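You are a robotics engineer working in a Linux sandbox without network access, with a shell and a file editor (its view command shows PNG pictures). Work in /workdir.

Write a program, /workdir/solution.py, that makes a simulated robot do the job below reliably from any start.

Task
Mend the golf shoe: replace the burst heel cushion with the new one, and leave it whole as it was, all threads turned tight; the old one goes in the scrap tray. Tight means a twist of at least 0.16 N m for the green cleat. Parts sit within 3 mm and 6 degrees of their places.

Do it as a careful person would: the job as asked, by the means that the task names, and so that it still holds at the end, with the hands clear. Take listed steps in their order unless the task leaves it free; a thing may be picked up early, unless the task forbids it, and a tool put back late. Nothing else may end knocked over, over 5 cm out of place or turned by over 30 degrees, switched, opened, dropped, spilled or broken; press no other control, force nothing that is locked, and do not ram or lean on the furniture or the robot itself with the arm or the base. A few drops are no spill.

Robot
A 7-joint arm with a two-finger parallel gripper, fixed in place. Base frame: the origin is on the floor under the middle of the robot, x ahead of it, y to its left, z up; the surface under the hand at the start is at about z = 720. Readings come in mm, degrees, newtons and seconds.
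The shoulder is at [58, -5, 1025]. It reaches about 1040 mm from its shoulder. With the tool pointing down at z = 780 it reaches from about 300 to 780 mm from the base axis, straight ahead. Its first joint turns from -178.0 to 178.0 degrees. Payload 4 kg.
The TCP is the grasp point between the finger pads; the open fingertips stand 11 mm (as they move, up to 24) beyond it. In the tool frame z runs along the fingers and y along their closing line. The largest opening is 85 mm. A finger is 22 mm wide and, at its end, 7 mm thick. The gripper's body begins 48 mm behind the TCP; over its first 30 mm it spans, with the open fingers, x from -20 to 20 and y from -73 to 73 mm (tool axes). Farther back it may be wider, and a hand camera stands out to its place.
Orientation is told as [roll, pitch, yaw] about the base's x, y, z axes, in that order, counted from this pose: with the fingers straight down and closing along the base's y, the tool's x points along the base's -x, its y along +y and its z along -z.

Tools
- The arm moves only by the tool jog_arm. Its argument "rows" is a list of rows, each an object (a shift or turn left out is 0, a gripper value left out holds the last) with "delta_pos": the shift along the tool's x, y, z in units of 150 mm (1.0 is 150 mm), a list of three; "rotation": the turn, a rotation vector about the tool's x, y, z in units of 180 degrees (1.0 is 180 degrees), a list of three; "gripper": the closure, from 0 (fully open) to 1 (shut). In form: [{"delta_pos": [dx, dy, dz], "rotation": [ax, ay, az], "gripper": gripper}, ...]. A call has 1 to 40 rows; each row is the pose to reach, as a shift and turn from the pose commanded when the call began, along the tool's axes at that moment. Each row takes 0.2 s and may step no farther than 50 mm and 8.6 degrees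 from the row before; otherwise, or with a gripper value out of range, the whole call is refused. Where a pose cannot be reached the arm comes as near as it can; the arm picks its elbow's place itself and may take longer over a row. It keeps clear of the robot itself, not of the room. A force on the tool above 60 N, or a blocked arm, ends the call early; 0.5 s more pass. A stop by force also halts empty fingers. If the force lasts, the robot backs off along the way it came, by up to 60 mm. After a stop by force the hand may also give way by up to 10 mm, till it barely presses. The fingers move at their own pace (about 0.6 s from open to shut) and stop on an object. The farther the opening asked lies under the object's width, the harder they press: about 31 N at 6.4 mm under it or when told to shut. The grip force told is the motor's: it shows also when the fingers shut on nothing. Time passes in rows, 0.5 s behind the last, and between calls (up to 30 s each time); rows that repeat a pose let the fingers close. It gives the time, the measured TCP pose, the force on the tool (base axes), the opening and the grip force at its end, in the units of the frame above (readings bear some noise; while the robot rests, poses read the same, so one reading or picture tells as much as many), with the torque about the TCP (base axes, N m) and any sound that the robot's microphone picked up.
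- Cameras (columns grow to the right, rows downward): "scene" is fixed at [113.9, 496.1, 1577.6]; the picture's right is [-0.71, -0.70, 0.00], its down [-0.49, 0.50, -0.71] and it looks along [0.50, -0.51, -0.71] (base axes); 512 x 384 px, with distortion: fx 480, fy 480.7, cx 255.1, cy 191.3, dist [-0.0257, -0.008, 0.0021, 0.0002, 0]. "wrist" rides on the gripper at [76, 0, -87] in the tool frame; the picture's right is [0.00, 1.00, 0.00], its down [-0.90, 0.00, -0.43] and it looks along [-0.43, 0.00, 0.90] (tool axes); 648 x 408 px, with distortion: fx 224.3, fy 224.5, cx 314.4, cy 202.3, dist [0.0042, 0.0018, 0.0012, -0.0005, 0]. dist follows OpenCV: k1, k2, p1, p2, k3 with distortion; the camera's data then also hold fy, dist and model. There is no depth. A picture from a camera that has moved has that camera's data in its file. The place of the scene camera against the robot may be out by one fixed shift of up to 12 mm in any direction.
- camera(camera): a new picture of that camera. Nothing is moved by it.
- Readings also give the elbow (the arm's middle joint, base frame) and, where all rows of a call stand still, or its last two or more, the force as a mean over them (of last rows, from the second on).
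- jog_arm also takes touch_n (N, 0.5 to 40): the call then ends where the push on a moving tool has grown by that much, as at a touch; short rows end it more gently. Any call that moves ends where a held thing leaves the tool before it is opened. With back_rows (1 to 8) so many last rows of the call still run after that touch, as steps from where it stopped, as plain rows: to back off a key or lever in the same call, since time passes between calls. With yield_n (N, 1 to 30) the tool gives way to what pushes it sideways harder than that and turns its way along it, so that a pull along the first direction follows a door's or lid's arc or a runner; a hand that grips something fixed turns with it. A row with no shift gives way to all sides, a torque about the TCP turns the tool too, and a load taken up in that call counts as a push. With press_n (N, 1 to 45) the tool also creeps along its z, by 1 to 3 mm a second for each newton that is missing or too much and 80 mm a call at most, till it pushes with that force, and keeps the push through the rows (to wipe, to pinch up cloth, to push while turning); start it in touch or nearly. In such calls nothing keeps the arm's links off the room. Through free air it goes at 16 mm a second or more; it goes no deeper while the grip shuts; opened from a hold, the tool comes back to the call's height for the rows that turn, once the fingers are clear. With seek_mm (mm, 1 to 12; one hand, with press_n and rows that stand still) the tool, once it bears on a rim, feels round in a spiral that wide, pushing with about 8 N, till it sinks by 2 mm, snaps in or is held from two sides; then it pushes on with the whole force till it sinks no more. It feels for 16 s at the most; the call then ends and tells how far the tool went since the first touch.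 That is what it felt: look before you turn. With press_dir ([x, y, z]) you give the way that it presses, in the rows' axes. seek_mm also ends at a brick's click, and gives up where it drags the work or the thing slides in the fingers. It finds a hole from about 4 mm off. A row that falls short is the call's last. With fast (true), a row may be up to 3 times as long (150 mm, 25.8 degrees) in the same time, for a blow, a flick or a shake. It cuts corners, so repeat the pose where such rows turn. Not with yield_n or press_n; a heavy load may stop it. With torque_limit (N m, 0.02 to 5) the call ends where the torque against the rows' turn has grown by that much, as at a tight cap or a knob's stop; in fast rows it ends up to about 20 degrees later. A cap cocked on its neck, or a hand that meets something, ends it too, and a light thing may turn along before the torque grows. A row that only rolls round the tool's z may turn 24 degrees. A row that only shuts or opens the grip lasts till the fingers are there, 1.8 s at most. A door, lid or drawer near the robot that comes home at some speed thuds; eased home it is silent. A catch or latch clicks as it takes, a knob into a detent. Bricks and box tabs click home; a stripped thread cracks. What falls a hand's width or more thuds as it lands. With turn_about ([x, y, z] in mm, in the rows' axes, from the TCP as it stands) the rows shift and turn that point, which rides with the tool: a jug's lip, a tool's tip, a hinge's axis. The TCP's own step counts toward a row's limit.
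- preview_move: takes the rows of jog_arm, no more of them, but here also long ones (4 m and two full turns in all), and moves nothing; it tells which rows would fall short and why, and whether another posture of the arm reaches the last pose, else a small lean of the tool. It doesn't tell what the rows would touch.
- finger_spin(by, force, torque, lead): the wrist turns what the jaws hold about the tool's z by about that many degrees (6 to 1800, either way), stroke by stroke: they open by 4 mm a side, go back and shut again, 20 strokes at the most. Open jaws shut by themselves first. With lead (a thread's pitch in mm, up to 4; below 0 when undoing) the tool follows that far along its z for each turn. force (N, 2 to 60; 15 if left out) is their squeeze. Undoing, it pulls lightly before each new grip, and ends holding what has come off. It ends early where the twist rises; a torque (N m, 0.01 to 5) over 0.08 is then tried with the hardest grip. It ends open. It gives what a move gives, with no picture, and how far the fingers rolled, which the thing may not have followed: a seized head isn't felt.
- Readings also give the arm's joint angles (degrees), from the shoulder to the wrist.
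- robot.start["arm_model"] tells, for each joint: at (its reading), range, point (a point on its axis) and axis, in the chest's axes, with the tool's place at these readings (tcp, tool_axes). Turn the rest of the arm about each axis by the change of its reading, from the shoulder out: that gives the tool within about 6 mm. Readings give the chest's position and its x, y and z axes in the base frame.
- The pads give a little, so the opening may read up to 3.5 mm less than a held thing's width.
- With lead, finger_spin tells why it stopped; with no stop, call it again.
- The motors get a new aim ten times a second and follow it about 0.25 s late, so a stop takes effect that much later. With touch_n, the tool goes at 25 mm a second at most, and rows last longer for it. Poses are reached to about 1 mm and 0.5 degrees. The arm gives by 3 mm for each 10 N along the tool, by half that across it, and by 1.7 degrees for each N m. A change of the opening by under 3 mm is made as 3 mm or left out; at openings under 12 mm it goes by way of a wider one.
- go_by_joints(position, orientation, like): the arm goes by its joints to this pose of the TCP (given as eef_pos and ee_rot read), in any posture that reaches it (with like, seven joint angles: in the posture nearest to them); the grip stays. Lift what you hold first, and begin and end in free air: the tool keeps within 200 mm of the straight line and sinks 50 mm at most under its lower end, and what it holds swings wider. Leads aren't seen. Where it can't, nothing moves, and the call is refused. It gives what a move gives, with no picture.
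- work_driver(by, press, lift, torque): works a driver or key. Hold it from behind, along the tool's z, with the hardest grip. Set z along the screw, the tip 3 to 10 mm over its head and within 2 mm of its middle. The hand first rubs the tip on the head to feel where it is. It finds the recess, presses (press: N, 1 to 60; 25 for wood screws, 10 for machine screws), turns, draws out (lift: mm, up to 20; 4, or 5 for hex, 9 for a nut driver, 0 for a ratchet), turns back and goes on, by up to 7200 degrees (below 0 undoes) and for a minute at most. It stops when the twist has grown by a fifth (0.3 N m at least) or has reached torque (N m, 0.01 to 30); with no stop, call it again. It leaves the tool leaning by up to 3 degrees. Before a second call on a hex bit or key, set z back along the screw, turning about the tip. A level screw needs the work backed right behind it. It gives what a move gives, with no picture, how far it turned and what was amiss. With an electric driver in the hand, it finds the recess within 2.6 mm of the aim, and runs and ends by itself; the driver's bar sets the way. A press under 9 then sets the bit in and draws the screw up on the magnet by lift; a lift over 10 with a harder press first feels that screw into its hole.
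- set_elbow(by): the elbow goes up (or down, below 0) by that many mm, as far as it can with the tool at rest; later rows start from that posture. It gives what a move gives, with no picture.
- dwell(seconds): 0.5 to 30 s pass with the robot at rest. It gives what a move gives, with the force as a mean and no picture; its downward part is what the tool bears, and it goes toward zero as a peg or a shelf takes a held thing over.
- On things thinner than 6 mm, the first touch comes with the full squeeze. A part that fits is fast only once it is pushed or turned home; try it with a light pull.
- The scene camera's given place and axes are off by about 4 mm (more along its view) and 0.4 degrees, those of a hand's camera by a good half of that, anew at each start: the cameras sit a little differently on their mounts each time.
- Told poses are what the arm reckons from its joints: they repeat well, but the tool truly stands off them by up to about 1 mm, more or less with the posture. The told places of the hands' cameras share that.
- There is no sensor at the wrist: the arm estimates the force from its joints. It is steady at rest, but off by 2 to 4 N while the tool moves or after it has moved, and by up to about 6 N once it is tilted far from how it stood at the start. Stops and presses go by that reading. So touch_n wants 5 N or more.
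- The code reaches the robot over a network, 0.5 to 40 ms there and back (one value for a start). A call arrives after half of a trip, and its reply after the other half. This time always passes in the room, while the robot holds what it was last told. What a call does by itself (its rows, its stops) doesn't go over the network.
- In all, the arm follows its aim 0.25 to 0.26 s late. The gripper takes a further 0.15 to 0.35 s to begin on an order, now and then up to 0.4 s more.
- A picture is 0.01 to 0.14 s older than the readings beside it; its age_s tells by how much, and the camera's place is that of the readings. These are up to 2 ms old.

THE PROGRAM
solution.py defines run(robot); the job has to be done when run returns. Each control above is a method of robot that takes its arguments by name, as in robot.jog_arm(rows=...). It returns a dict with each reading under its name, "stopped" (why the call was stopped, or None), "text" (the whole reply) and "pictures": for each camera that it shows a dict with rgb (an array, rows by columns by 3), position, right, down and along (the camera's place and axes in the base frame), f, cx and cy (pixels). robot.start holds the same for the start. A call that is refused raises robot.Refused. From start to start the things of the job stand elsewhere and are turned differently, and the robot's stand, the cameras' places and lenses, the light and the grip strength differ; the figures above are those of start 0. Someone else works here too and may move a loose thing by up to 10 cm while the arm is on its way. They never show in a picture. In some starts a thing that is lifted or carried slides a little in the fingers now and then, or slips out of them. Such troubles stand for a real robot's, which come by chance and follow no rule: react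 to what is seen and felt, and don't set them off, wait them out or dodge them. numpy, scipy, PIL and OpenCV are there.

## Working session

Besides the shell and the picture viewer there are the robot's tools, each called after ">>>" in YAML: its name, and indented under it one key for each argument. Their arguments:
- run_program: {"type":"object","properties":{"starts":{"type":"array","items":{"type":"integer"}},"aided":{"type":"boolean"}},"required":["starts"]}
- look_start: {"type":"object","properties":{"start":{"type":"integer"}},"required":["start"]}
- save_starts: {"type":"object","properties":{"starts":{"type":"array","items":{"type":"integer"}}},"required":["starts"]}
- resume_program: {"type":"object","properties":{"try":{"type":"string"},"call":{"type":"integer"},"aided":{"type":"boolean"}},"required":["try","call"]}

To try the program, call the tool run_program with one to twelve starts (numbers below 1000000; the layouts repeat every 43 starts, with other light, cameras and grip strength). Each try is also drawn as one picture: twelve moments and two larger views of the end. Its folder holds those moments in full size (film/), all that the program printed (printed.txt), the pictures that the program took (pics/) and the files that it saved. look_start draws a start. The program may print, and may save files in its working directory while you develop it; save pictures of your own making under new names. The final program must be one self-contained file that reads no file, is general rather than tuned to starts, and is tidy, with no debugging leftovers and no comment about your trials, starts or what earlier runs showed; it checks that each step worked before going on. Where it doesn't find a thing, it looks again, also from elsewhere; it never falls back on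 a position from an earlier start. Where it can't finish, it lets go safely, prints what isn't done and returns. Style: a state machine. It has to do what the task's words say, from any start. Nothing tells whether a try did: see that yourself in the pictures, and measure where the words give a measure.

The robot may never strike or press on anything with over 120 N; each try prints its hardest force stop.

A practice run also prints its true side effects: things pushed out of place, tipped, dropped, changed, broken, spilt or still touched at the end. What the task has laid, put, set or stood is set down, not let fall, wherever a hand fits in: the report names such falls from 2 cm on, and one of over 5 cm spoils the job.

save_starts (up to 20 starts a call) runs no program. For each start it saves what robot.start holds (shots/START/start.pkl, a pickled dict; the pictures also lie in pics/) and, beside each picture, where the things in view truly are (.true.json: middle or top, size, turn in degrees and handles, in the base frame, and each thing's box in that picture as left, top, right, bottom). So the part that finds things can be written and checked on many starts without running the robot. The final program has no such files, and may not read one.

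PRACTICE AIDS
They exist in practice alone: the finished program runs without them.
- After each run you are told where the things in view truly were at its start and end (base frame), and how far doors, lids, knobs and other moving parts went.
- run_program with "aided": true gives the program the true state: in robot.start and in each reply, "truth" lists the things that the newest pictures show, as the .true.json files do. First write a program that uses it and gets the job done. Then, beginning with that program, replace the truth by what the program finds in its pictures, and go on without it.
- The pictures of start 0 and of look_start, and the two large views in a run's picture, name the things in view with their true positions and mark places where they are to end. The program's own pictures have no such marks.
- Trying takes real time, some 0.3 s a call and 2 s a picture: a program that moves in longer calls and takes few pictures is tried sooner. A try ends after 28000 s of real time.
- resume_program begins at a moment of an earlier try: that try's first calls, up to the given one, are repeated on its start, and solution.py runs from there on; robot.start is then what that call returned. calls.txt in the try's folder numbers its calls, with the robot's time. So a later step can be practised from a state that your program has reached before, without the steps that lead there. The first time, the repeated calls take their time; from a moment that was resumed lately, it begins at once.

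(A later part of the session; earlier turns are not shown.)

View /workdir/pics/m_a.png

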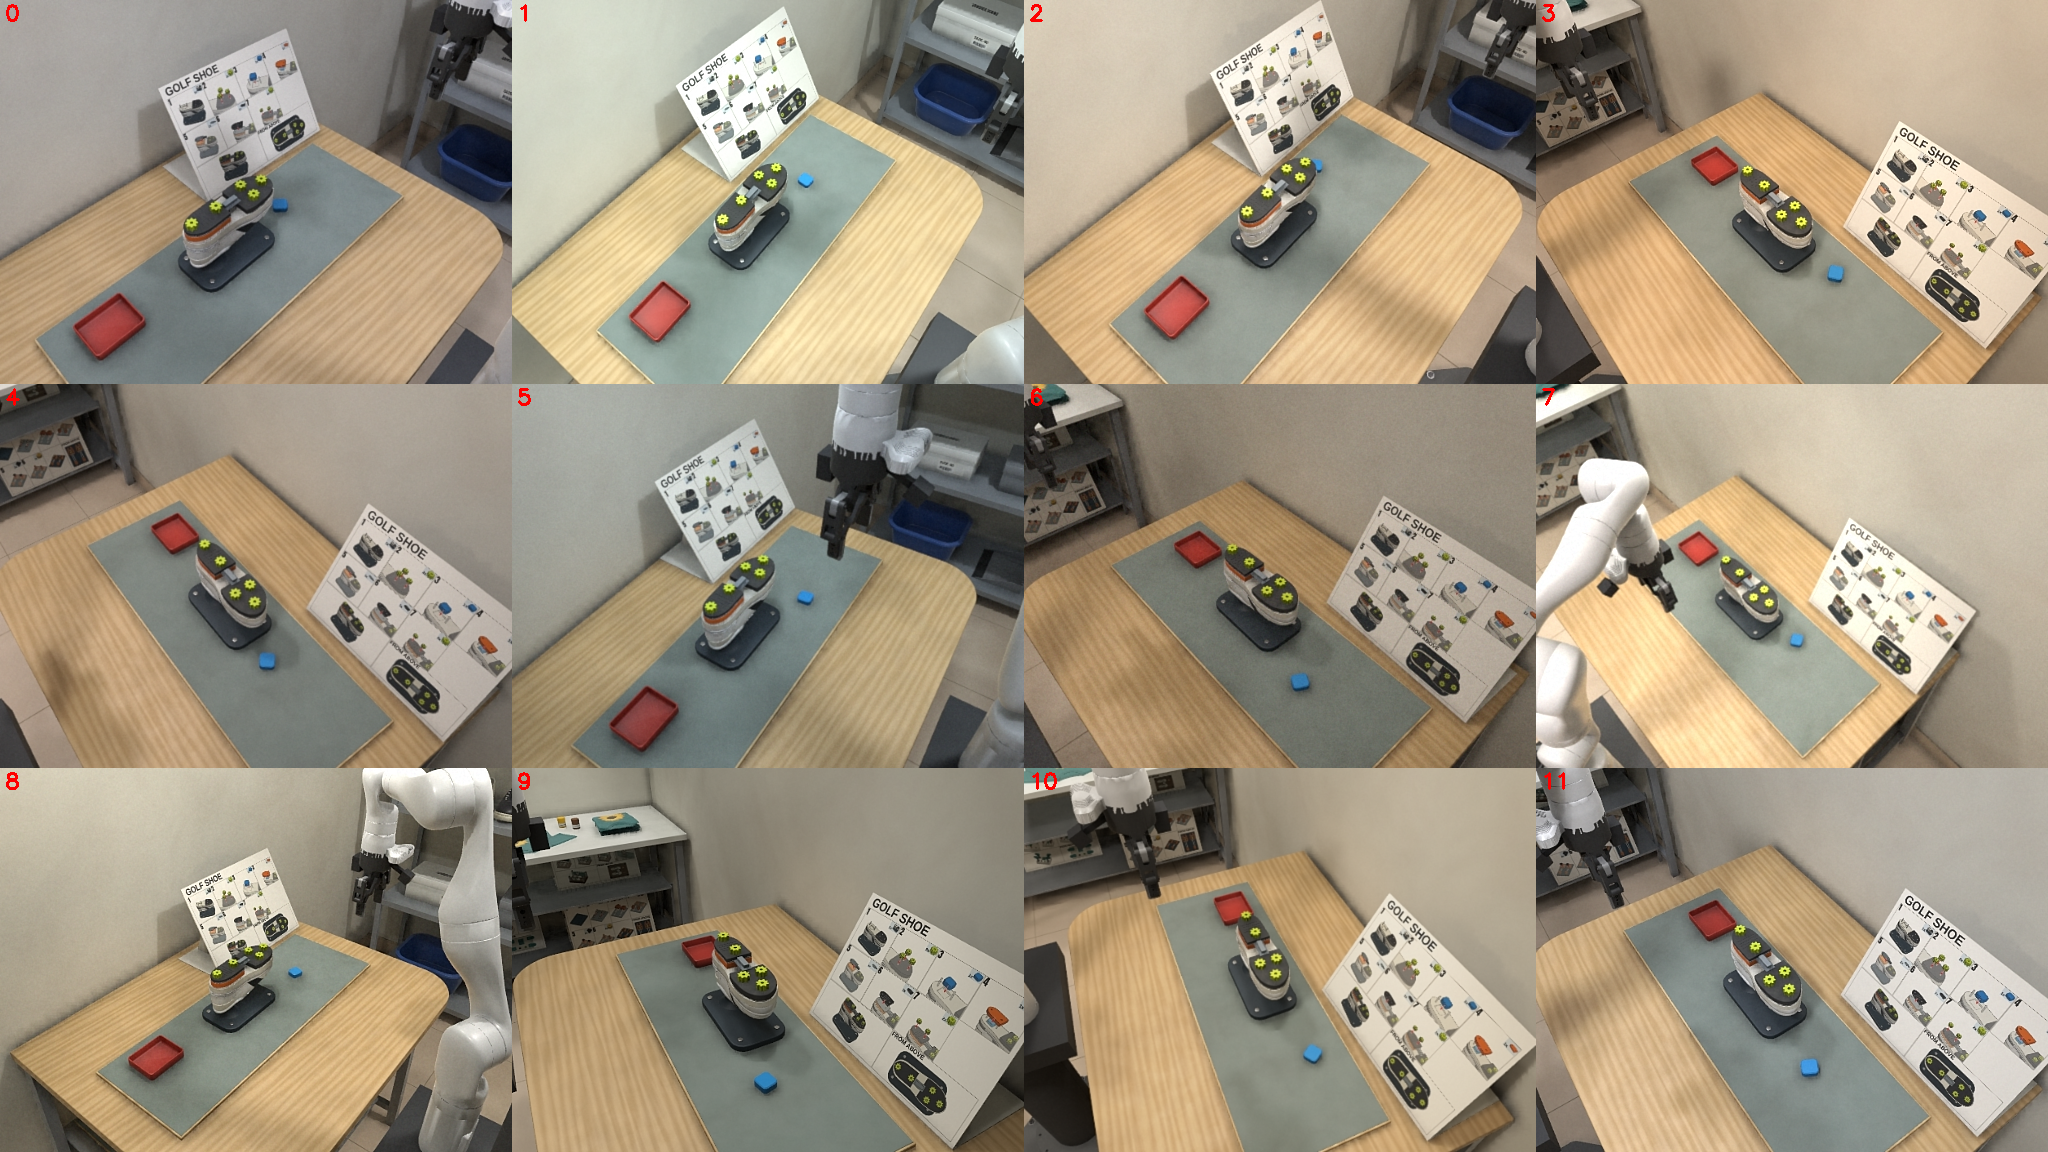

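View /workdir/pics/z0.png

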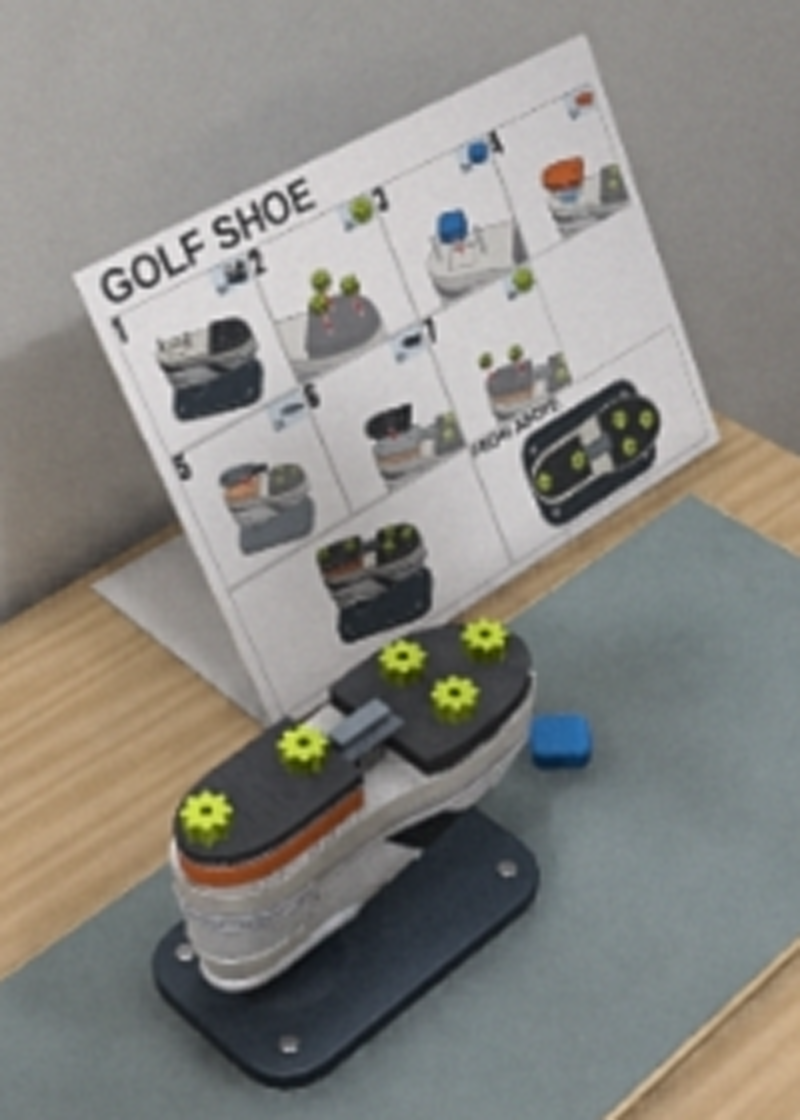

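```bash
cd /workdir; cat shots/8/pics/000_scene.true.json; echo; cat shots/27/pics/000_scene.true.json; echo;  cat shots/26/pics/000_scene.true.json
```

```text
{"time_s": 0.0, "things": [{"name": "new cushion", "centre": [652.0, -316.0, 738.0], "size": [36.0, 34.0, 16.0], "yaw": -105.0, "tilt": 0, "foot_top_z": [730.0, 747.0], "box": [288, 199, 303, 210]}, {"name": "orange heel wedge", "centre": [684.0, -34.0, 868.0], "size": [93.0, 58.0, 14.0], "yaw": -90.0, "tilt": 0, "foot_top_z": [861.0, 875.0], "box": [210, 202, 244, 220]}, {"name": "grey shank plate", "centre": [684.0, -56.0, 881.0], "size": [136.0, 58.0, 12.0], "yaw": -90.0, "tilt": 0, "foot_top_z": [875.0, 887.0], "box": [210, 188, 250, 216]}, {"name": "black heel tread", "centre": [684.0, -34.0, 882.0], "size": [93.0, 58.0, 8.0], "yaw": -90.0, "tilt": 0, "foot_top_z": [878.0, 886.0], "box": [210, 191, 244, 214]}, {"name": "green cleat", "centre": [662.0, -150.0, 882.0], "size": [24.0, 23.0, 12.0], "yaw": -90.0, "tilt": 0, "foot_top_z": [876.0, 888.0], "box": [255, 184, 263, 192]}, {"name": "green cleat", "centre": [700.0, -150.0, 882.0], "size": [24.0, 23.0, 12.0], "yaw": -90.0, "tilt": 0, "foot_top_z": [876.0, 888.0], "box": [244, 179, 253, 187]}, {"name": "green cleat", "centre": [681.0, -192.0, 882.0], "size": [24.0, 23.0, 12.0], "yaw": -90.0, "tilt": 0, "foot_top_z": [876.0, 888.0], "box": [259, 175, 267, 183]}, {"name": "green cleat", "centre": [683.0, -4.0, 892.0], "size": [24.0, 23.0, 12.0], "yaw": -90.0, "tilt": 0, "foot_top_z": [886.0, 898.0], "box": [212, 202, 222, 211]}, {"name": "green cleat", "centre": [683.0, -66.0, 892.0], "size": [24.0, 23.0, 12.0], "yaw": -90.0, "tilt": 0, "foot_top_z": [886.0, 898.0], "box": [228, 191, 238, 200]}, {"name": "scrap tray", "top": [708.0, 200.0, 734.0], "size": [100.0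, 80.0], "yaw": -90.0}, {"name": "golf shoe", "centre": [683.0, -99.0, 813.0], "size": [233.0, 125.0, 164.0], "yaw": -90.0, "tilt": 0, "foot_top_z": [730.0, 895.0], "box": [202, 177, 276, 265]}, {"name": "golf shoe board", "centre": [648.0, -100.0, 725.0], "size": [840.0, 300.0, 10.0], "yaw": -90.0, "tilt": 0, "foot_top_z": [720.0, 730.0], "box": [95, 166, 371, 373]}]}
{"time_s": 0.0, "things": [{"name": "new cushion", "centre": [566.0, -367.0, 738.0], "size": [36.0, 34.0, 16.0], "yaw": -117.0, "tilt": 0, "foot_top_z": [730.0, 747.0], "box": [249, 304, 267, 325]}, {"name": "orange heel wedge", "centre": [634.0, -134.0, 868.0], "size": [93.0, 58.0, 14.0], "yaw": -90.0, "tilt": 0, "foot_top_z": [861.0, 875.0], "box": [200, 185, 240, 208]}, {"name": "grey shank plate", "centre": [634.0, -156.0, 881.0], "size": [136.0, 58.0, 12.0], "yaw": -90.0, "tilt": 0, "foot_top_z": [875.0, 887.0], "box": [200, 184, 245, 211]}, {"name": "black heel tread", "centre": [634.0, -134.0, 882.0], "size": [93.0, 58.0, 8.0], "yaw": -90.0, "tilt": 0, "foot_top_z": [878.0, 886.0], "box": [199, 171, 240, 201]}, {"name": "green cleat", "centre": [612.0, -250.0, 882.0], "size": [24.0, 23.0, 12.0], "yaw": -90.0, "tilt": 0, "foot_top_z": [876.0, 888.0], "box": [234, 212, 246, 225]}, {"name": "green cleat", "centre": [650.0, -250.0, 882.0], "size": [24.0, 23.0, 12.0], "yaw": -90.0, "tilt": 0, "foot_top_z": [876.0, 888.0], "box": [249, 204, 262, 217]}, {"name": "green cleat", "centre": [631.0, -292.0, 882.0], "size": [24.0, 23.0, 12.0], "yaw": -90.0, "tilt": 0, "foot_top_z": [876.0, 888.0], "box": [255, 220, 267, 233]}, {"name": "green cleat", "centre": [633.0, -104.0, 892.0], "size": [24.0, 23.0, 12.0], "yaw": -90.0, "tilt": 0, "foot_top_z": [886.0, 898.0], "box": [202, 167, 213, 178]}, {"name": "green cleat",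 "centre": [633.0, -166.0, 892.0], "size": [24.0, 23.0, 12.0], "yaw": -90.0, "tilt": 0, "foot_top_z": [886.0, 898.0], "box": [218, 181, 230, 194]}, {"name": "scrap tray", "top": [658.0, 100.0, 734.0], "size": [100.0, 80.0], "yaw": -90.0}, {"name": "scrap tray", "centre": [658.0, 100.0, 742.0], "size": [110.0, 90.0, 24.0], "yaw": -90.0, "tilt": 0, "foot_top_z": [730.0, 754.0], "box": [151, 156, 200, 195]}, {"name": "golf shoe", "centre": [633.0, -199.0, 813.0], "size": [233.0, 125.0, 164.0], "yaw": -90.0, "tilt": 0, "foot_top_z": [730.0, 895.0], "box": [189, 171, 279, 286]}]}
{"time_s": 0.0, "things": [{"name": "new cushion", "centre": [412.0, -500.0, 738.0], "size": [36.0, 34.0, 16.0], "yaw": -22.0, "tilt": 0, "foot_top_z": [730.0, 747.0], "box": [295, 267, 310, 283]}, {"name": "orange heel wedge", "centre": [601.0, -366.0, 868.0], "size": [93.0, 58.0, 14.0], "yaw": -135.0, "tilt": 0, "foot_top_z": [861.0, 875.0], "box": [248, 181, 281, 201]}, {"name": "grey shank plate", "centre": [586.0, -382.0, 881.0], "size": [136.0, 58.0, 12.0], "yaw": -135.0, "tilt": 0, "foot_top_z": [875.0, 887.0], "box": [248, 181, 286, 205]}, {"name": "black heel tread", "centre": [601.0, -366.0, 882.0], "size": [93.0, 58.0, 8.0], "yaw": -135.0, "tilt": 0, "foot_top_z": [878.0, 886.0], "box": [248, 169, 282, 197]}, {"name": "green cleat", "centre": [504.0, -433.0, 882.0], "size": [24.0, 23.0, 12.0], "yaw": -135.0, "tilt": 0, "foot_top_z": [876.0, 888.0], "box": [278, 208, 288, 219]}, {"name": "green cleat", "centre": [531.0, -459.0, 882.0], "size": [24.0, 23.0, 12.0], "yaw": -135.0, "tilt": 0, "foot_top_z": [876.0, 888.0], "box": [290, 200, 300, 211]}, {"name": "green cleat", "centre": [487.0, -476.0, 882.0], "size": [24.0, 23.0, 12.0], "yaw": -135.0, "tilt": 0, "foot_top_z": [876.0, 888.0], "box":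 [295, 214, 305, 225]}, {"name": "green cleat", "centre": [622.0, -344.0, 892.0], "size": [24.0, 23.0, 12.0], "yaw": -135.0, "tilt": 0, "foot_top_z": [886.0, 898.0], "box": [250, 167, 259, 176]}, {"name": "green cleat", "centre": [578.0, -388.0, 892.0], "size": [24.0, 23.0, 12.0], "yaw": -135.0, "tilt": 0, "foot_top_z": [886.0, 898.0], "box": [264, 181, 274, 191]}, {"name": "scrap tray", "top": [784.0, -217.0, 734.0], "size": [100.0, 80.0], "yaw": -135.0}]}
```

```bash
mkdir -p /workdir/dev; cd /workdir; cat > dev/lib0.py <<'E'
import math, pickle, json
import numpy as np, cv2
from scipy.spatial.transform import Rotation as Rot
R0=np.diag([-1.0,1.0,-1.0])
def rot(rpy): return Rot.from_euler('xyz',rpy,degrees=True).as_matrix()@R0
class Arm:
    def __init__(s,robot):
        s.r=robot; s.n=0; s.take(robot.start); s.log=[]
    def take(s,rep,tag=None):
        s.rep=rep
        if 'eef_pos' in rep:
            s.p=np.array(rep['eef_pos'],float); s.R=rot(rep['ee_rot'])
        if tag:
            print(f"[{tag}]",' | '.join(l for l in rep['text'].split('\n') if not l.startswith(('chest','elbow'))))
        return rep
    def rows(s,p,R,step=45,turn=8,grip=None,hold=0):
        d=s.R.T@(np.array(p,float)-s.p); rv=Rot.from_matrix(s.R.T@R).as_rotvec(degrees=True)
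        n=max(1,math.ceil(np.linalg.norm(d)/step),math.ceil(np.linalg.norm(rv)/turn))
        rows=[dict(delta_pos=list(map(float,d*min(k,n)/n/150)),rotation=list(map(float,rv*min(k,n)/n/180))) for k in range(1,n+1+hold)]
        if grip is not None:
            for r in rows: r['gripper']=grip
        return rows
    def go(s,p,rpy,step=45,turn=8,grip=None,hold=0,tag='go',**kw):
        R=rot(rpy) if np.shape(rpy)==(3,) else rpy
        return s.take(s.r.jog_arm(rows=s.rows(p,R,step,turn,grip,hold),**kw),tag)
    def grip(s,g,tag='grip'):
        return s.take(s.r.jog_arm(rows=[dict(gripper=g)]),tag)
    def dz(s,dz,step=10,tag='dz',**kw):
        return s.go(s.p+[0,0,dz],s.R,step=step,tag=tag,**kw)
    def snap(s,name,cam='wrist'):
        rep=s.r.camera(camera=cam)
        pic=dict(rep['pictures'][cam]); pic['truth']=rep.get('truth'); pic['eef_pos']=rep.get('eef_pos'); pic['ee_rot']=rep.get('ee_rot'); pic['width']=rep.get('width')
        pickle.dump(pic,open(f'{name}.pkl','wb'))
        return pic
E
cat > dev/e1.py <<'E'
def run(robot):
    a=Arm(robot)
    print(robot.start.keys()); print(robot.start.get('truth'))
    r=a.go([560,0,1050],[0,0,0]); print(r.keys(), list(r.get('pictures',{}).keys()))
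    a.go([633,116,960],[0,0,0]); a.snap('a1'); print(a.r.camera(camera='scene').keys())
    a.go([633,116,930],[0,0,0]); a.snap('a2')
    a.go([633,116,960],[0,0,90]); a.snap('a3')
    a.go([633,116,925],[0,0,90]); a.snap('a4')
    a.go([633,116,960],[0,0,0])
    a.go([633,116,960],[0,0,-90]); a.snap('a5')
    a.go([633,116,925],[0,0,-90]); a.snap('a6')
    a.go([633,116,1000],[0,0,0])
    a.go([520,116,940],[0,-40,0]); a.snap('a7')
    a.go([600,-120,1020],[0,-30,0]); 
    a.go([700,-120,940],[0,-35,0]); a.snap('a8')
E
cat dev/lib0.py dev/e1.py > solution.py
```

```text
(no output)
```

>>> run_program:
  starts: [0]
  aided: true

```text
start 0: the program ran to its end; ended at 22 s after 21 calls; force stops 0; side effects: none; picture: runs/004_start0/film.png
truly, at the start (base frame, mm): new cushion middle [642.0, -120.0, 738.0], turned -132.0 degrees; orange heel wedge middle [634.0, 116.0, 868.0], turned -90.0 degrees; grey shank plate middle [634.0, 94.0, 881.0], turned -90.0 degrees; black heel tread middle [634.0, 116.0, 882.0], turned -90.0 degrees; green cleat middle [612.0, 0.0, 882.0], turned -90.0 degrees; green cleat middle [650.0, 0.0, 882.0], turned -90.0 degrees; green cleat middle [631.0, -42.0, 882.0], turned -90.0 degrees; green cleat middle [633.0, 146.0, 892.0], turned -90.0 degrees; green cleat middle [633.0, 84.0, 892.0], turned -90.0 degrees; scrap tray top [658.0, 350.0, 734.0], turned -90.0 degrees
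truly, at the end (base frame, mm): new cushion middle [642.0, -120.0, 738.0], turned -132.0 degrees; orange heel wedge middle [634.0, 116.0, 868.0], turned -90.0 degrees; grey shank plate middle [634.0, 94.0, 881.0], turned -90.0 degrees; black heel tread middle [634.0, 116.0, 882.0], turned -90.0 degrees; green cleat middle [650.0, 0.0, 882.0], turned -90.0 degrees; green cleat middle [631.0, -42.0, 882.0], turned -90.0 degrees; green cleat middle [633.0, 146.0, 892.0], turned -90.0 degrees; green cleat middle [633.0, 84.0, 892.0], turned -90.0 degrees; scrap tray top [658.0, 350.0, 734.0], turned -90.0 degrees; golf shoe middle [633.0, 51.0, 813.0], turned -90.0 degrees; leaflet middle [871.0, -225.0, 853.0], turned -91.0 degrees; golf shoe board middle [598.0, 50.0, 725.0], turned -90.0 degrees
5, 65.8, -11.9, 72.6, -93.6] | joints allow a turn about the tool's z of: [100.0, -310.0]
[go] clock: 12.3 | eef_pos: [632.6, 115.9, 958.9] | ee_rot: [0.0, -0.3, 0.1] | wrist_force: [1.3, 0.2, 0.7] | ft_torque: [-0.02, 0.08, -0.17] | width: 85.2 | gripper_force: 0.1 | joint angles: [28.8, 44.1, 37.9, 63.3, -25.7, 80.0, -175.0] | joints allow a turn about the tool's z of: [0.0, -360.0]
[go] clock: 14.2 | eef_pos: [632.7, 116.4, 958.7] | ee_rot: [0.0, -0.3, -23.1] | wrist_force: [-1.0, -1.9, -0.5] | ft_torque: [0.36, -0.17, 0.11] | width: 85.2 | gripper_force: 0.0 | joint angles: [40.3, 73.4, 110.6, 63.9, -83.2, 115.1, -175.0] | out of reach, approached as far as the arm can: row 4 (row 4: joint 6, 7 at its end (1 is at the shoulder); short by 0.0 mm and 7.0 degrees) | joints allow a turn about the tool's z of: [0.0, -350.0]
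[go] clock: 14.9 | eef_pos: [632.1, 115.6, 959.1] | ee_rot: [0.1, -0.2, -23.6] | wrist_force: [-1.1, -1.4, -0.6] | ft_torque: [0.32, -0.26, 0.02] | width: 85.2 | gripper_force: 0.1 | joint angles: [39.6, 75.0, 113.9, 64.0, -86.1, 117.5, -175.1] | out of reach, approached as far as the arm can: row 1 (row 1: joint 6, 7 at its end (1 is at the shoulder); short by 3.0 mm and 7.0 degrees) | joints allow a turn about the tool's z of: [0.0, -350.0]
[go] clock: 16.2 | eef_pos: [633.7, 115.7, 1000.1] | ee_rot: [0.0, 0.1, 0.1] | wrist_force: [-0.9, -0.7, -1.5] | ft_torque: [0.12, -0.23, -0.26] | width: 85.2 | gripper_force: 0.1 | joint angles: [39.2, 65.6, 102.5, 57.6, -74.7, 113.0, -155.7] | joints allow a turn about the tool's z of: [20.0, -350.0]
[go] clock: 18.0 | eef_pos: [519.0, 116.9, 939.4] | ee_rot: [0.0, -40.1, -0.1] | wrist_force: [-2.1, 1.1, 1.0] | ft_torque: [-0.18, -0.37, -0.1] | width: 85.2 | gripper_force: 0.2 | joint angles: [77.0, 72.3, 116.2, 132.1, -94.5, 76.8, -116.9] | joints allow a turn about the tool's z of: [60.0, -300.0]
[go] clock: 20.5 | eef_pos: [600.3, -119.5, 1020.1] | ee_rot: [0.0, -30.0, 0.1] | wrist_force: [-1.5, -1.1, 1.3] | ft_torque: [0.13, -0.37, -0.2] | width: 85.2 | gripper_force: 0.1 | joint angles: [33.5, 55.2, 105.5, 101.1, -81.6, 87.7, -106.3] | joints allow a turn about the tool's z of: [60.0, -360.0]
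[go] clock: 22.4 | eef_pos: [699.9, -121.5, 939.8] | ee_rot: [-0.1, -35.0, 0.1] | wrist_force: [-1.3, 1.0, -1.2] | ft_torque: [-0.23, -0.39, -0.38] | width: 85.2 | gripper_force: 0.1 | joint angles: [28.1, 65.6, 93.9, 95.8, -98.3, 78.9, -108.2] | joints allow a turn about the tool's z of: [60.0, -300.0]
```

```bash
cd /workdir; ls -R runs/004_start0 | head -60; cat runs/004_start0/printed.txt | cut -c1-420; cat runs/004_start0/calls.txt | cut -c1-200
```

```text
runs/004_start0:
a1.pkl
a2.pkl
a3.pkl
a4.pkl
a5.pkl
a6.pkl
a7.pkl
a8.pkl
calls.txt
film
film.png
pics
printed.txt
solution.py

runs/004_start0/film:
00_0s.png
01_0s.png
02_4s.png
03_4s.png
04_9s.png
05_9s.png
06_15s.png
07_15s.png
08_20s.png
09_20s.png
10_22s.png
11_22s.png

runs/004_start0/pics:
000_scene.json
000_scene.png
000_wrist.json
000_wrist.png
003_wrist.json
003_wrist.png
004_scene.json
004_scene.png
006_wrist.json
006_wrist.png
008_wrist.json
008_wrist.png
011_wrist.json
011_wrist.png
014_wrist.json
014_wrist.png
017_wrist.json
017_wrist.png
020_wrist.json
020_wrist.png
024_wrist.json
024_wrist.png
dict_keys(['stopped', 'text', 'clock', 'eef_pos', 'ee_rot', 'wrist_force', 'ft_torque', 'width', 'gripper_force', 'joint angles', 'elbow', 'chest position', 'chest axes', 'truth', 'pictures', 'arm_model'])
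[{'name': 'new cushion', 'centre': [642.0, -120.0, 738.0], 'size': [36.0, 34.0, 16.0], 'yaw': -132.0, 'tilt': 0, 'foot_top_z': [730.0, 746.0]}, {'name': 'orange heel wedge', 'centre': [634.0, 116.0, 868.0], 'size': [93.0, 58.0, 14.0], 'yaw': -90.0, 'tilt': 0, 'foot_top_z': [861.0, 875.0]}, {'name': 'grey shank plate', 'centre': [634.0, 94.0, 881.0], 'size': [136.0, 58.0, 12.0], 'yaw': -90.0, 'tilt': 0, 'foot_top_z': 
[go] clock: 2.9 | eef_pos: [559.7, -1.4, 1050.9] | ee_rot: [0.0, -0.1, 0.0] | wrist_force: [-0.5, -1.3, 0.1] | ft_torque: [0.23, -0.28, -0.02] | width: 85.2 | gripper_force: 0.1 | joint angles: [8.2, 26.6, 14.4, 71.4, -6.4, 82.7, -174.6] | joints allow a turn about the tool's z of: [0.0, -360.0]
dict_keys(['stopped', 'text', 'clock', 'eef_pos', 'ee_rot', 'wrist_force', 'ft_torque', 'width', 'gripper_force', 'joint angles', 'elbow', "joints allow a turn about the tool's z of", 'chest position', 'chest axes', 'truth', 'pictures']) []
[go] clock: 4.2 | eef_pos: [633.5, 117.3, 959.1] | ee_rot: [-0.2, 0.1, 0.0] | wrist_force: [0.7, -1.0, -0.4] | ft_torque: [0.12, -0.13, 0.06] | width: 85.2 | gripper_force: 0.0 | joint angles: [28.6, 44.5, 37.5, 62.3, -25.5, 80.8, -175.5] | joints allow a turn about the tool's z of: [0.0, -360.0]
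dict_keys(['stopped', 'text', 'taken', 'truth', 'pictures'])
[go] clock: 5.7 | eef_pos: [632.7, 116.6, 929.3] | ee_rot: [0.0, 0.0, 0.0] | wrist_force: [0.2, -0.2, -0.4] | ft_torque: [0.06, -0.05, -0.09] | width: 85.2 | gripper_force: 0.0 | joint angles: [28.8, 45.6, 36.9, 66.1, -26.2, 76.2, -174.4] | joints allow a turn about the tool's z of: [10.0, -360.0]
[go] clock: 8.6 | eef_pos: [633.7, 114.7, 960.6] | ee_rot: [0.1, -0.1, 89.9] | wrist_force: [-0.2, -1.2, -2.0] | ft_torque: [0.08, -0.18, -0.18] | width: 85.2 | gripper_force: 0.1 | joint angles: [19.0, 41.8, 16.7, 61.8, -11.4, 78.0, -94.0] | joints allow a turn about the tool's z of: [90.0, -300.0]
[go] clock: 9.3 | eef_pos: [632.7, 116.7, 925.9] | ee_rot: [0.0, -0.1, 90.0] | wrist_force: [-0.3, -1.6, -0.8] | ft_torque: [0.21, -0.22, -0.2] | width: 85.2 | gripper_force: 0.2 | joint angles: [19.3, 43.1, 16.5, 65.8, -11.9, 72.6, -93.6] | joints allow a turn about the tool's z of: [100.0, -310.0]
[go] clock: 12.3 | eef_pos: [632.6, 115.9, 958.9] | ee_rot: [0.0, -0.3, 0.1] | wrist_force: [1.3, 0.2, 0.7] | ft_torque: [-0.02, 0.08, -0.17] | width: 85.2 | gripper_force: 0.1 | joint angles: [28.8, 44.1, 37.9, 63.3, -25.7, 80.0, -175.0] | joints allow a turn about the tool's z of: [0.0, -360.0]
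[go] clock: 14.2 | eef_pos: [632.7, 116.4, 958.7] | ee_rot: [0.0, -0.3, -23.1] | wrist_force: [-1.0, -1.9, -0.5] | ft_torque: [0.36, -0.17, 0.11] | width: 85.2 | gripper_force: 0.0 | joint angles: [40.3, 73.4, 110.6, 63.9, -83.2, 115.1, -175.0] | out of reach, approached as far as the arm can: row 4 (row 4: joint 6, 7 at its end (1 is at the shoulder); short by 0.0 mm and 7.0 degrees) | joints allow a turn about the 
[go] clock: 14.9 | eef_pos: [632.1, 115.6, 959.1] | ee_rot: [0.1, -0.2, -23.6] | wrist_force: [-1.1, -1.4, -0.6] | ft_torque: [0.32, -0.26, 0.02] | width: 85.2 | gripper_force: 0.1 | joint angles: [39.6, 75.0, 113.9, 64.0, -86.1, 117.5, -175.1] | out of reach, approached as far as the arm can: row 1 (row 1: joint 6, 7 at its end (1 is at the shoulder); short by 3.0 mm and 7.0 degrees) | joints allow a turn about the 
[go] clock: 16.2 | eef_pos: [633.7, 115.7, 1000.1] | ee_rot: [0.0, 0.1, 0.1] | wrist_force: [-0.9, -0.7, -1.5] | ft_torque: [0.12, -0.23, -0.26] | width: 85.2 | gripper_force: 0.1 | joint angles: [39.2, 65.6, 102.5, 57.6, -74.7, 113.0, -155.7] | joints allow a turn about the tool's z of: [20.0, -350.0]
[go] clock: 18.0 | eef_pos: [519.0, 116.9, 939.4] | ee_rot: [0.0, -40.1, -0.1] | wrist_force: [-2.1, 1.1, 1.0] | ft_torque: [-0.18, -0.37, -0.1] | width: 85.2 | gripper_force: 0.2 | joint angles: [77.0, 72.3, 116.2, 132.1, -94.5, 76.8, -116.9] | joints allow a turn about the tool's z of: [60.0, -300.0]
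[go] clock: 20.5 | eef_pos: [600.3, -119.5, 1020.1] | ee_rot: [0.0, -30.0, 0.1] | wrist_force: [-1.5, -1.1, 1.3] | ft_torque: [0.13, -0.37, -0.2] | width: 85.2 | gripper_force: 0.1 | joint angles: [33.5, 55.2, 105.5, 101.1, -81.6, 87.7, -106.3] | joints allow a turn about the tool's z of: [60.0, -360.0]
[go] clock: 22.4 | eef_pos: [699.9, -121.5, 939.8] | ee_rot: [-0.1, -35.0, 0.1] | wrist_force: [-1.3, 1.0, -1.2] | ft_torque: [-0.23, -0.39, -0.38] | width: 85.2 | gripper_force: 0.1 | joint angles: [28.1, 65.6, 93.9, 95.8, -98.3, 78.9, -108.2] | joints allow a turn about the tool's z of: [60.0, -300.0]
1 2.9 s jog_arm
2 4.2 s jog_arm
3 4.2 s camera
4 4.2 s camera
5 5.7 s jog_arm
6 5.7 s camera
7 8.6 s jog_arm
8 8.6 s camera
9 9.3 s jog_arm
10 9.3 s camera
11 12.3 s jog_arm
12 14.2 s jog_arm
13 14.2 s camera
14 14.9 s jog_arm
15 14.9 s camera
16 16.2 s jog_arm
17 18.0 s jog_arm
18 18.0 s camera
19 20.5 s jog_arm
20 22.4 s jog_arm
21 22.4 s camera
```

View /workdir/runs/004_start0/film.png

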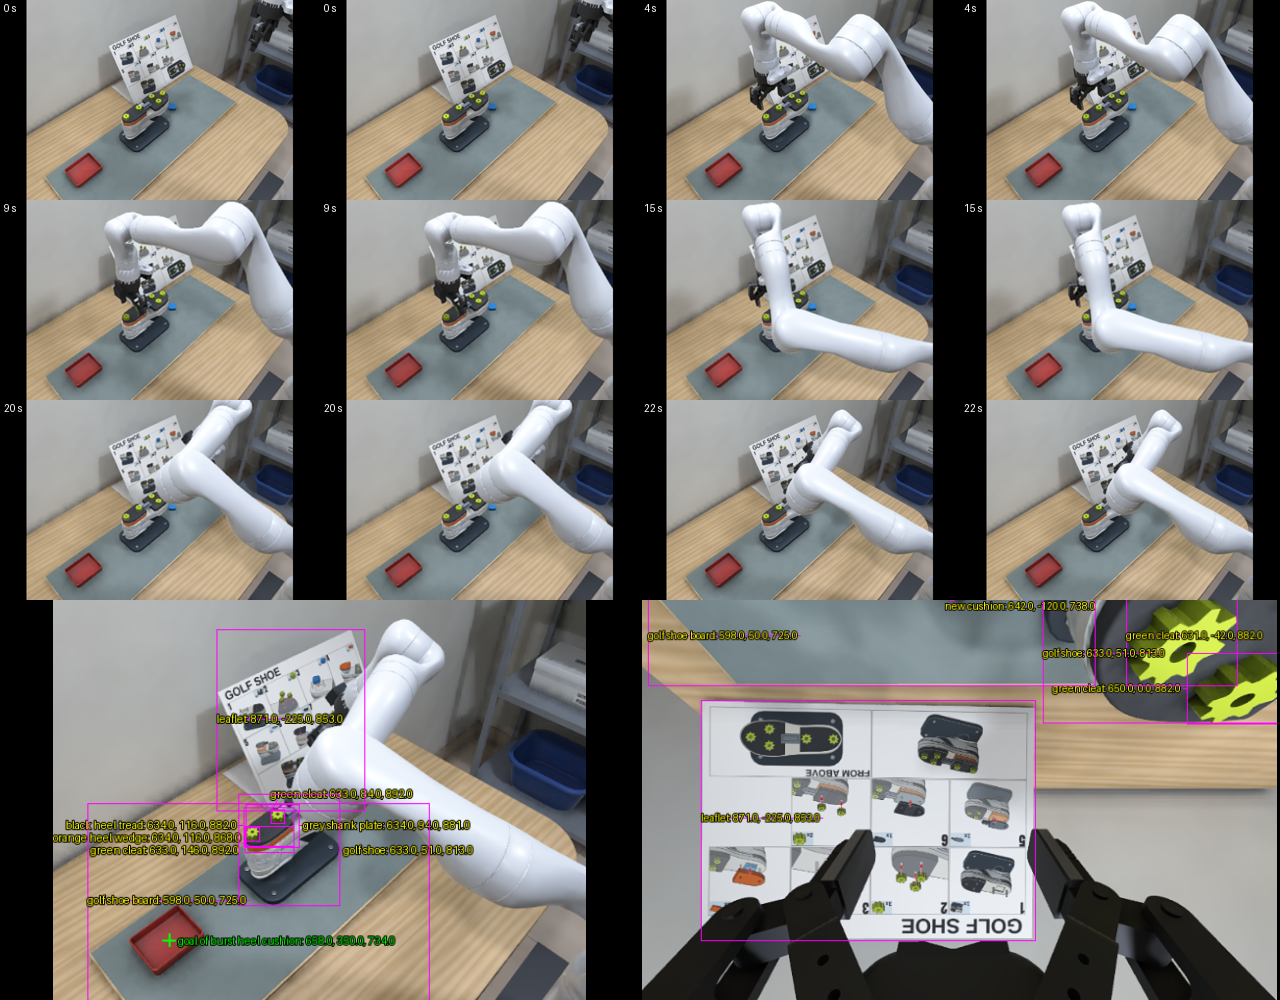

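```bash
cd /workdir; cat > dev/show.py <<'E'
import sys,pickle,cv2,numpy as np
def load(f):
    if f.endswith('.pkl'): return pickle.load(open(f,'rb'))['rgb'][:,:,::-1].copy()
    return cv2.imread(f)
out=sys.argv[1]; sc=float(sys.argv[2]); cols=int(sys.argv[3]); files=sys.argv[4:]
crop=None
if files[0].startswith('crop='):
    crop=list(map(int,files[0][5:].split(','))); files=files[1:]
ims=[]
for f in files:
    im=load(f)
    if crop: im=im[crop[1]:crop[3],crop[0]:crop[2]]
    im=cv2.resize(im,None,fx=sc,fy=sc,interpolation=cv2.INTER_CUBIC if sc>1 else cv2.INTER_AREA)
    cv2.putText(im,'/'.join(f.replace('/pics','').split('/')[-2:])[:-4],(4,14),0,0.5,(0,0,255),1)
    ims.append(im)
h=max(i.shape[0] for i in ims); w=max(i.shape[1] for i in ims)
ims=[cv2.copyMakeBorder(i,0,h-i.shape[0],0,w-i.shape[1],0) for i in ims]
while len(ims)%cols: ims.append(np.zeros_like(ims[0]))
cv2.imwrite(out,np.vstack([np.hstack(ims[i:i+cols]) for i in range(0,len(ims),cols)]))
E
R=runs/004_start0; python3 dev/show.py pics/v.png 1.5 2 $R/a1.pkl $R/a2.pkl $R/a3.pkl $R/a4.pkl $R/a7.pkl $R/a8.pkl
```

```text
(no output)
```

View /workdir/pics/v.png

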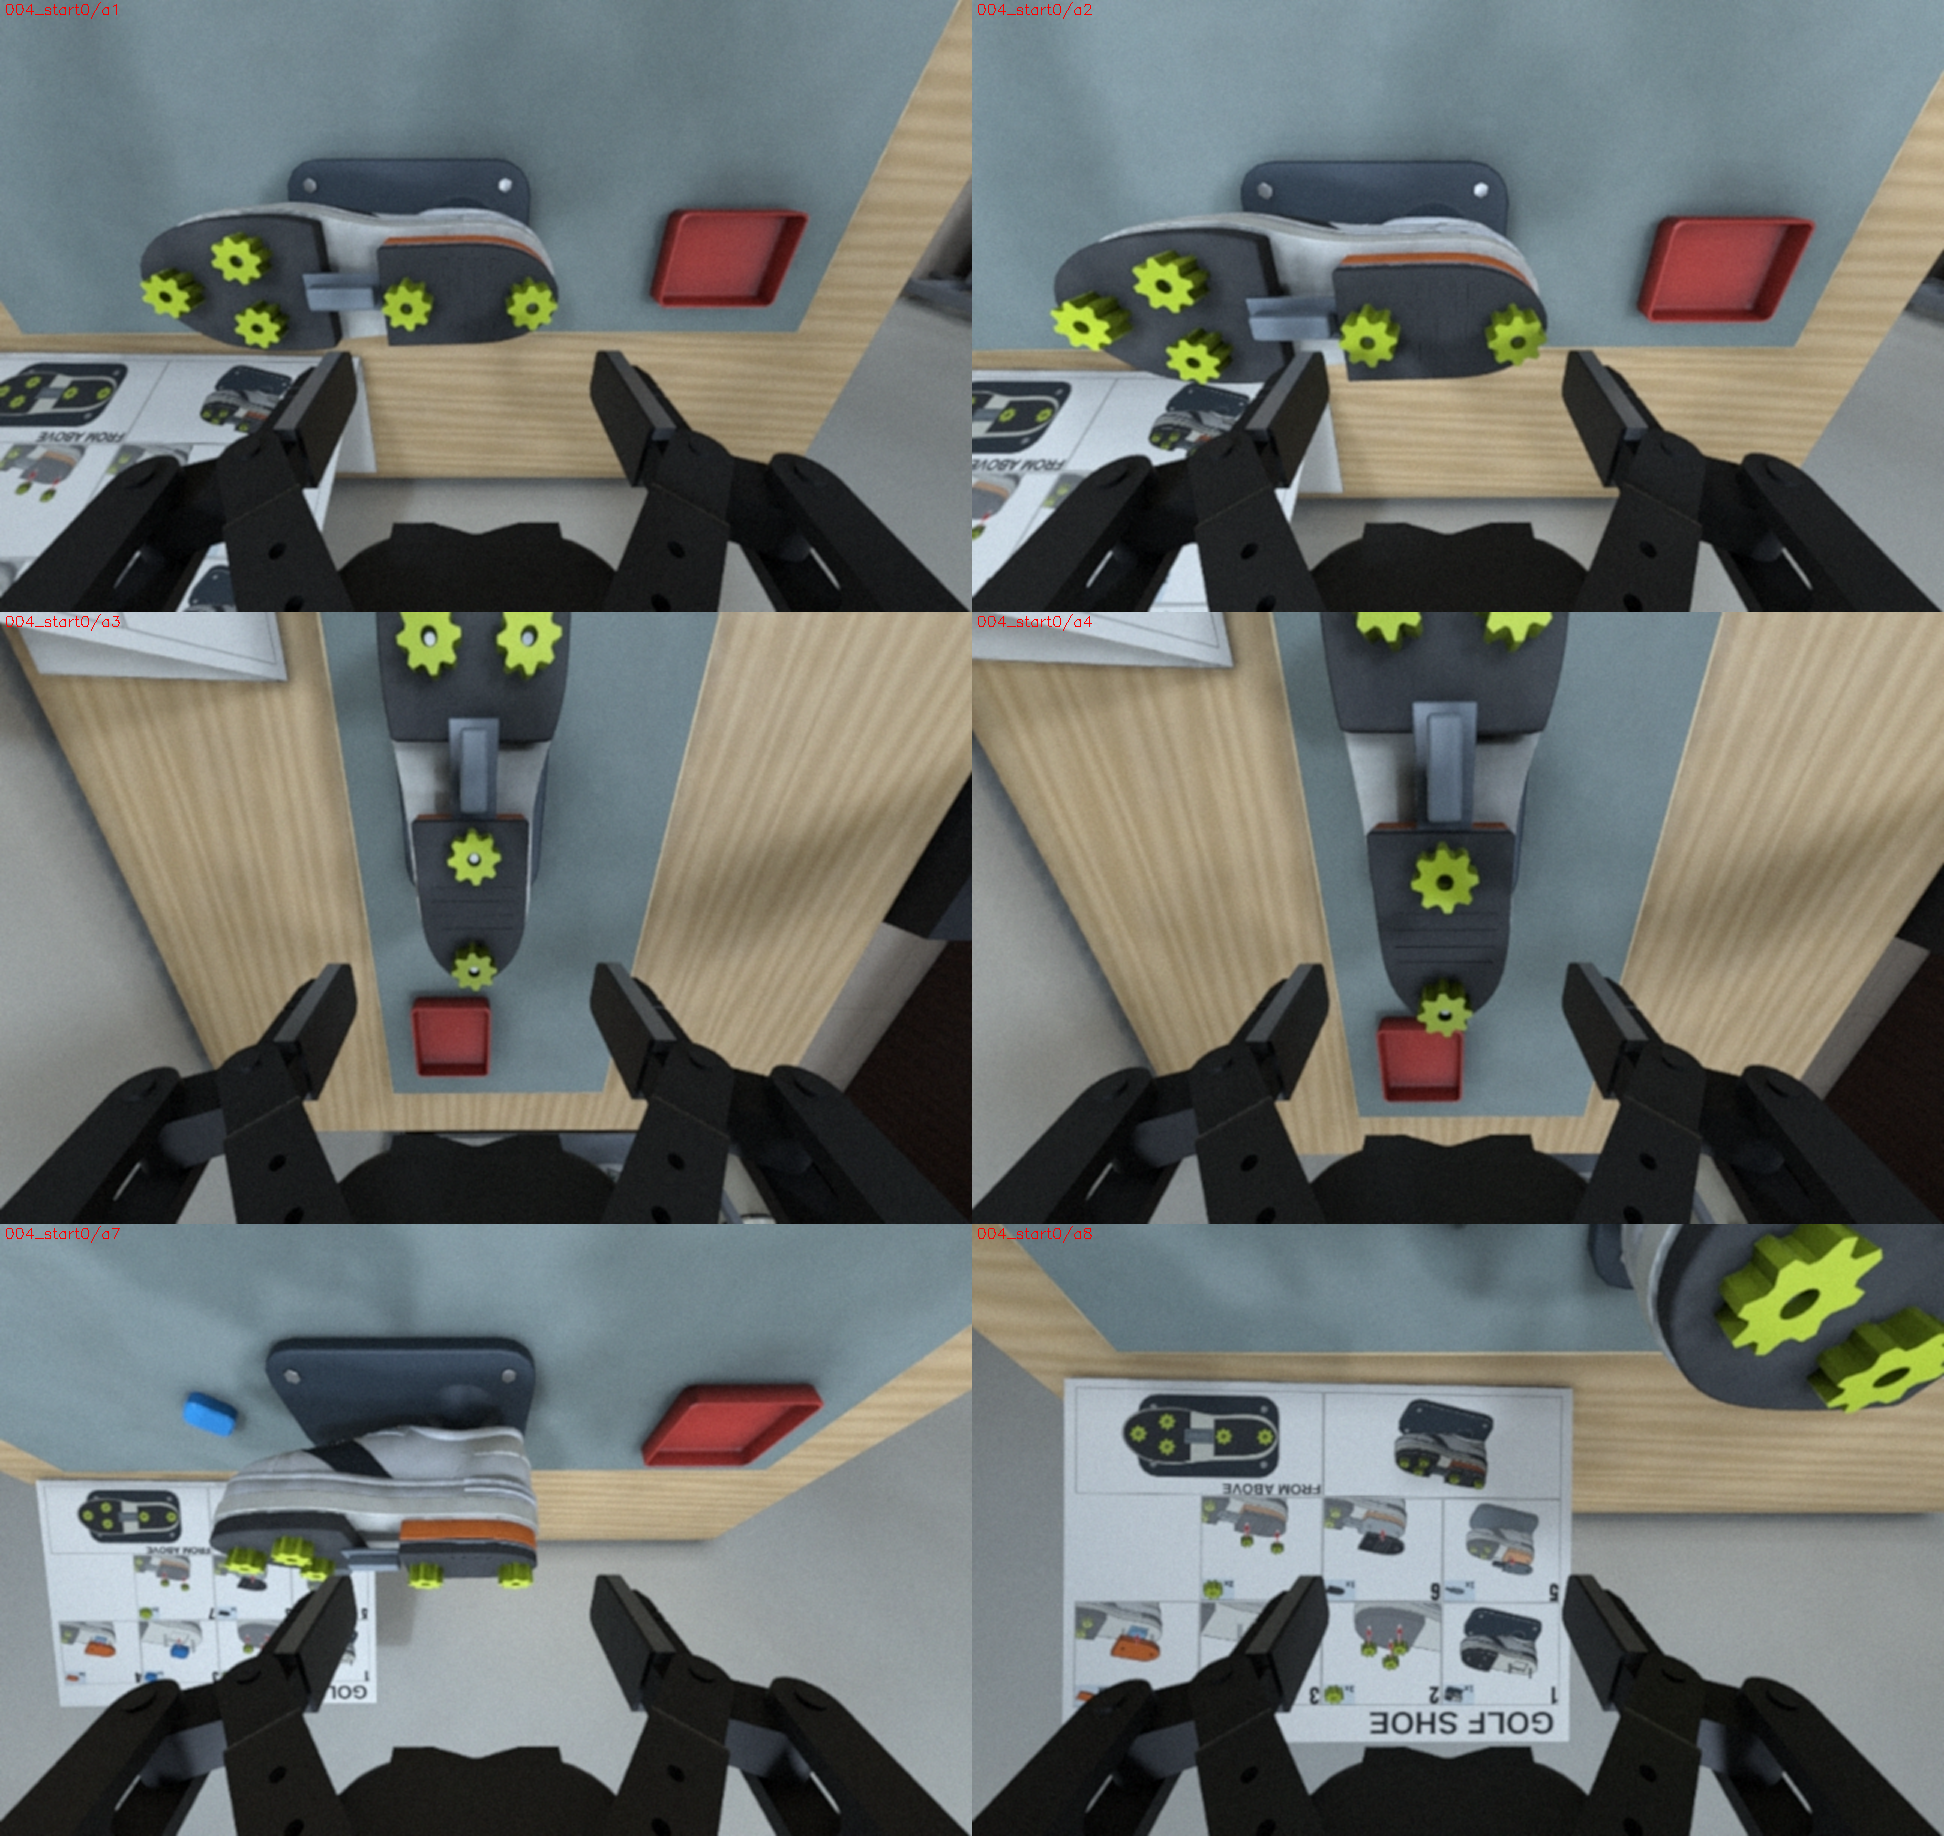

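```bash
cd /workdir; cat > dev/lib0.py <<'E'
import math, pickle, json
import numpy as np, cv2
from scipy.spatial.transform import Rotation as Rot
np.set_printoptions(precision=2,suppress=True,linewidth=200)
R0=np.diag([-1.0,1.0,-1.0])
def rot(rpy): return Rot.from_euler('xyz',rpy,degrees=True).as_matrix()@R0
class Arm:
    def __init__(s,robot):
        s.r=robot; s.n=0; s.rep=None
        st=robot.start
        if 'eef_pos' not in st: st=robot.dwell(seconds=0.5)
        s.take(st); s.sync()
    def sync(s): s.cp=s.p.copy(); s.cR=s.R.copy()
    def take(s,rep,tag=None):
        s.rep=rep
        if 'eef_pos' in rep:
            s.p=np.array(rep['eef_pos'],float); s.R=rot(rep['ee_rot'])
        if tag:
            print(f"[{tag}]",' | '.join(l.replace('eef_pos','p').replace('wrist_force','F').replace('ft_torque','T').replace('gripper_force','gf').replace('joint angles','q') for l in rep['text'].split('\n') if not l.startswith(('chest','elbow','joints allow'))), 'STOP:'+str(rep['stopped']) if rep['stopped'] else '')
        return rep
    def rows(s,p,R,step=45,turn=8,grip=None,hold=0):
        d=s.cR.T@(np.array(p,float)-s.cp); rv=Rot.from_matrix(s.cR.T@R).as_rotvec(degrees=True)
        n=max(1,math.ceil(np.linalg.norm(d)/step),math.ceil(np.linalg.norm(rv)/turn))
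        rows=[dict(delta_pos=list(map(float,d*min(k,n)/n/150)),rotation=list(map(float,rv*min(k,n)/n/180))) for k in range(1,n+1+hold)]
        if grip is not None:
            for r in rows: r['gripper']=grip
        return rows
    def go(s,p,rpy=None,step=45,turn=8,grip=None,hold=0,tag='go',**kw):
        R=s.cR if rpy is None else rot(rpy) if np.shape(rpy)==(3,) else rpy
        rep=s.take(s.r.jog_arm(rows=s.rows(p,R,step,turn,grip,hold),**kw),tag)
        s.cp=np.array(p,float); s.cR=R
        if rep['stopped'] or 'press_n' in kw: s.sync()
        return rep
    def joints(s,p,rpy,like):
        rep=s.take(s.r.go_by_joints(position=list(map(float,p)),orientation=list(map(float,rpy)),like=like),'joints')
        s.cp=np.array(p,float); s.cR=rot(rpy)
    def fine(s,p,rpy=None,n=3,tol=0.2):
        R=s.cR if rpy is None else rot(rpy)
        for i in range(n):
            e=np.array(p,float)-s.p
            if np.linalg.norm(e)<tol: break
            s.go(s.cp+e,R,tag='fine',hold=1)
    def grip(s,g,tag='grip'):
        return s.take(s.r.jog_arm(rows=[dict(gripper=g)]),tag)
    def dz(s,dz,step=10,tag='dz',**kw):
        return s.go(s.cp+[0,0,dz],s.cR,step=step,tag=tag,**kw)
    def dwell(s,t=0.5): return s.take(s.r.dwell(seconds=t),'dwell')
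    def spin(s,**kw):
        rep=s.take(s.r.finger_spin(**kw),'spin'); s.sync(); return rep
    def snap(s,name,cam='wrist'):
        rep=s.r.camera(camera=cam)
        pic=dict(rep['pictures'][cam]); pic['truth']=rep.get('truth'); pic['p']=s.p; pic['R']=s.R; pic['width']=s.rep.get('width')
        pickle.dump(pic,open(f'{name}.pkl','wb'))
        s.truth=rep.get('truth')
        return pic
    def tell(s,*keys):
        for t in s.truth or []:
            if any(k in t['name'] for k in keys): print('   T',t['name'],t.get('centre',t.get('top')),t.get('size'),t.get('yaw'),t.get('tilt'),t.get('foot_top_z'))
E
cat > dev/e1.py <<'E'
def run(robot):
    a=Arm(robot)
    a.joints([560,100,1050],[0,0,90],[10,30,0,70,0,80,-100])
    a.dwell(); a.dwell(2)
    a.go([633,116,960]); a.dwell(); a.dwell(2)
    a.go([633,116,940],hold=3); a.dwell(); 
    a.fine([633,116,940]); a.dwell(2)
    a.go([633,117,940]); a.go([633,118,940]); a.go([633,117.5,940]);a.go([633,117,940]);a.go([633.3,117,940]);a.go([633.6,117,940]);
    a.grip(1.0); a.snap('closed')
    a.go([633,116,925]); a.dz(-25,step=2,touch_n=5); a.dwell(); a.dz(15)
    a.grip(1-24/85); a.snap('w24'); a.dz(-25,step=2,touch_n=5); a.dwell(); a.dz(30)
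    a.grip(1-40/85); a.snap('w40')
    a.go([633,146,935]); a.snap('b1')
    a.go([633,146,912],step=8); a.fine([633,146,912]); a.snap('b2')
    a.grip(1.0); a.snap('b3'); a.tell('cleat')
    a.spin(by=-360,lead=-1.0,torque=0.5); a.snap('b4'); a.tell('cleat')
    a.spin(by=-360,lead=-1.0); a.snap('b5'); a.tell('cleat')
    a.spin(by=-1800,lead=-1.0); a.snap('b6'); a.tell('cleat')
E
cat dev/lib0.py dev/e1.py > solution.py
```

```text
(no output)
```

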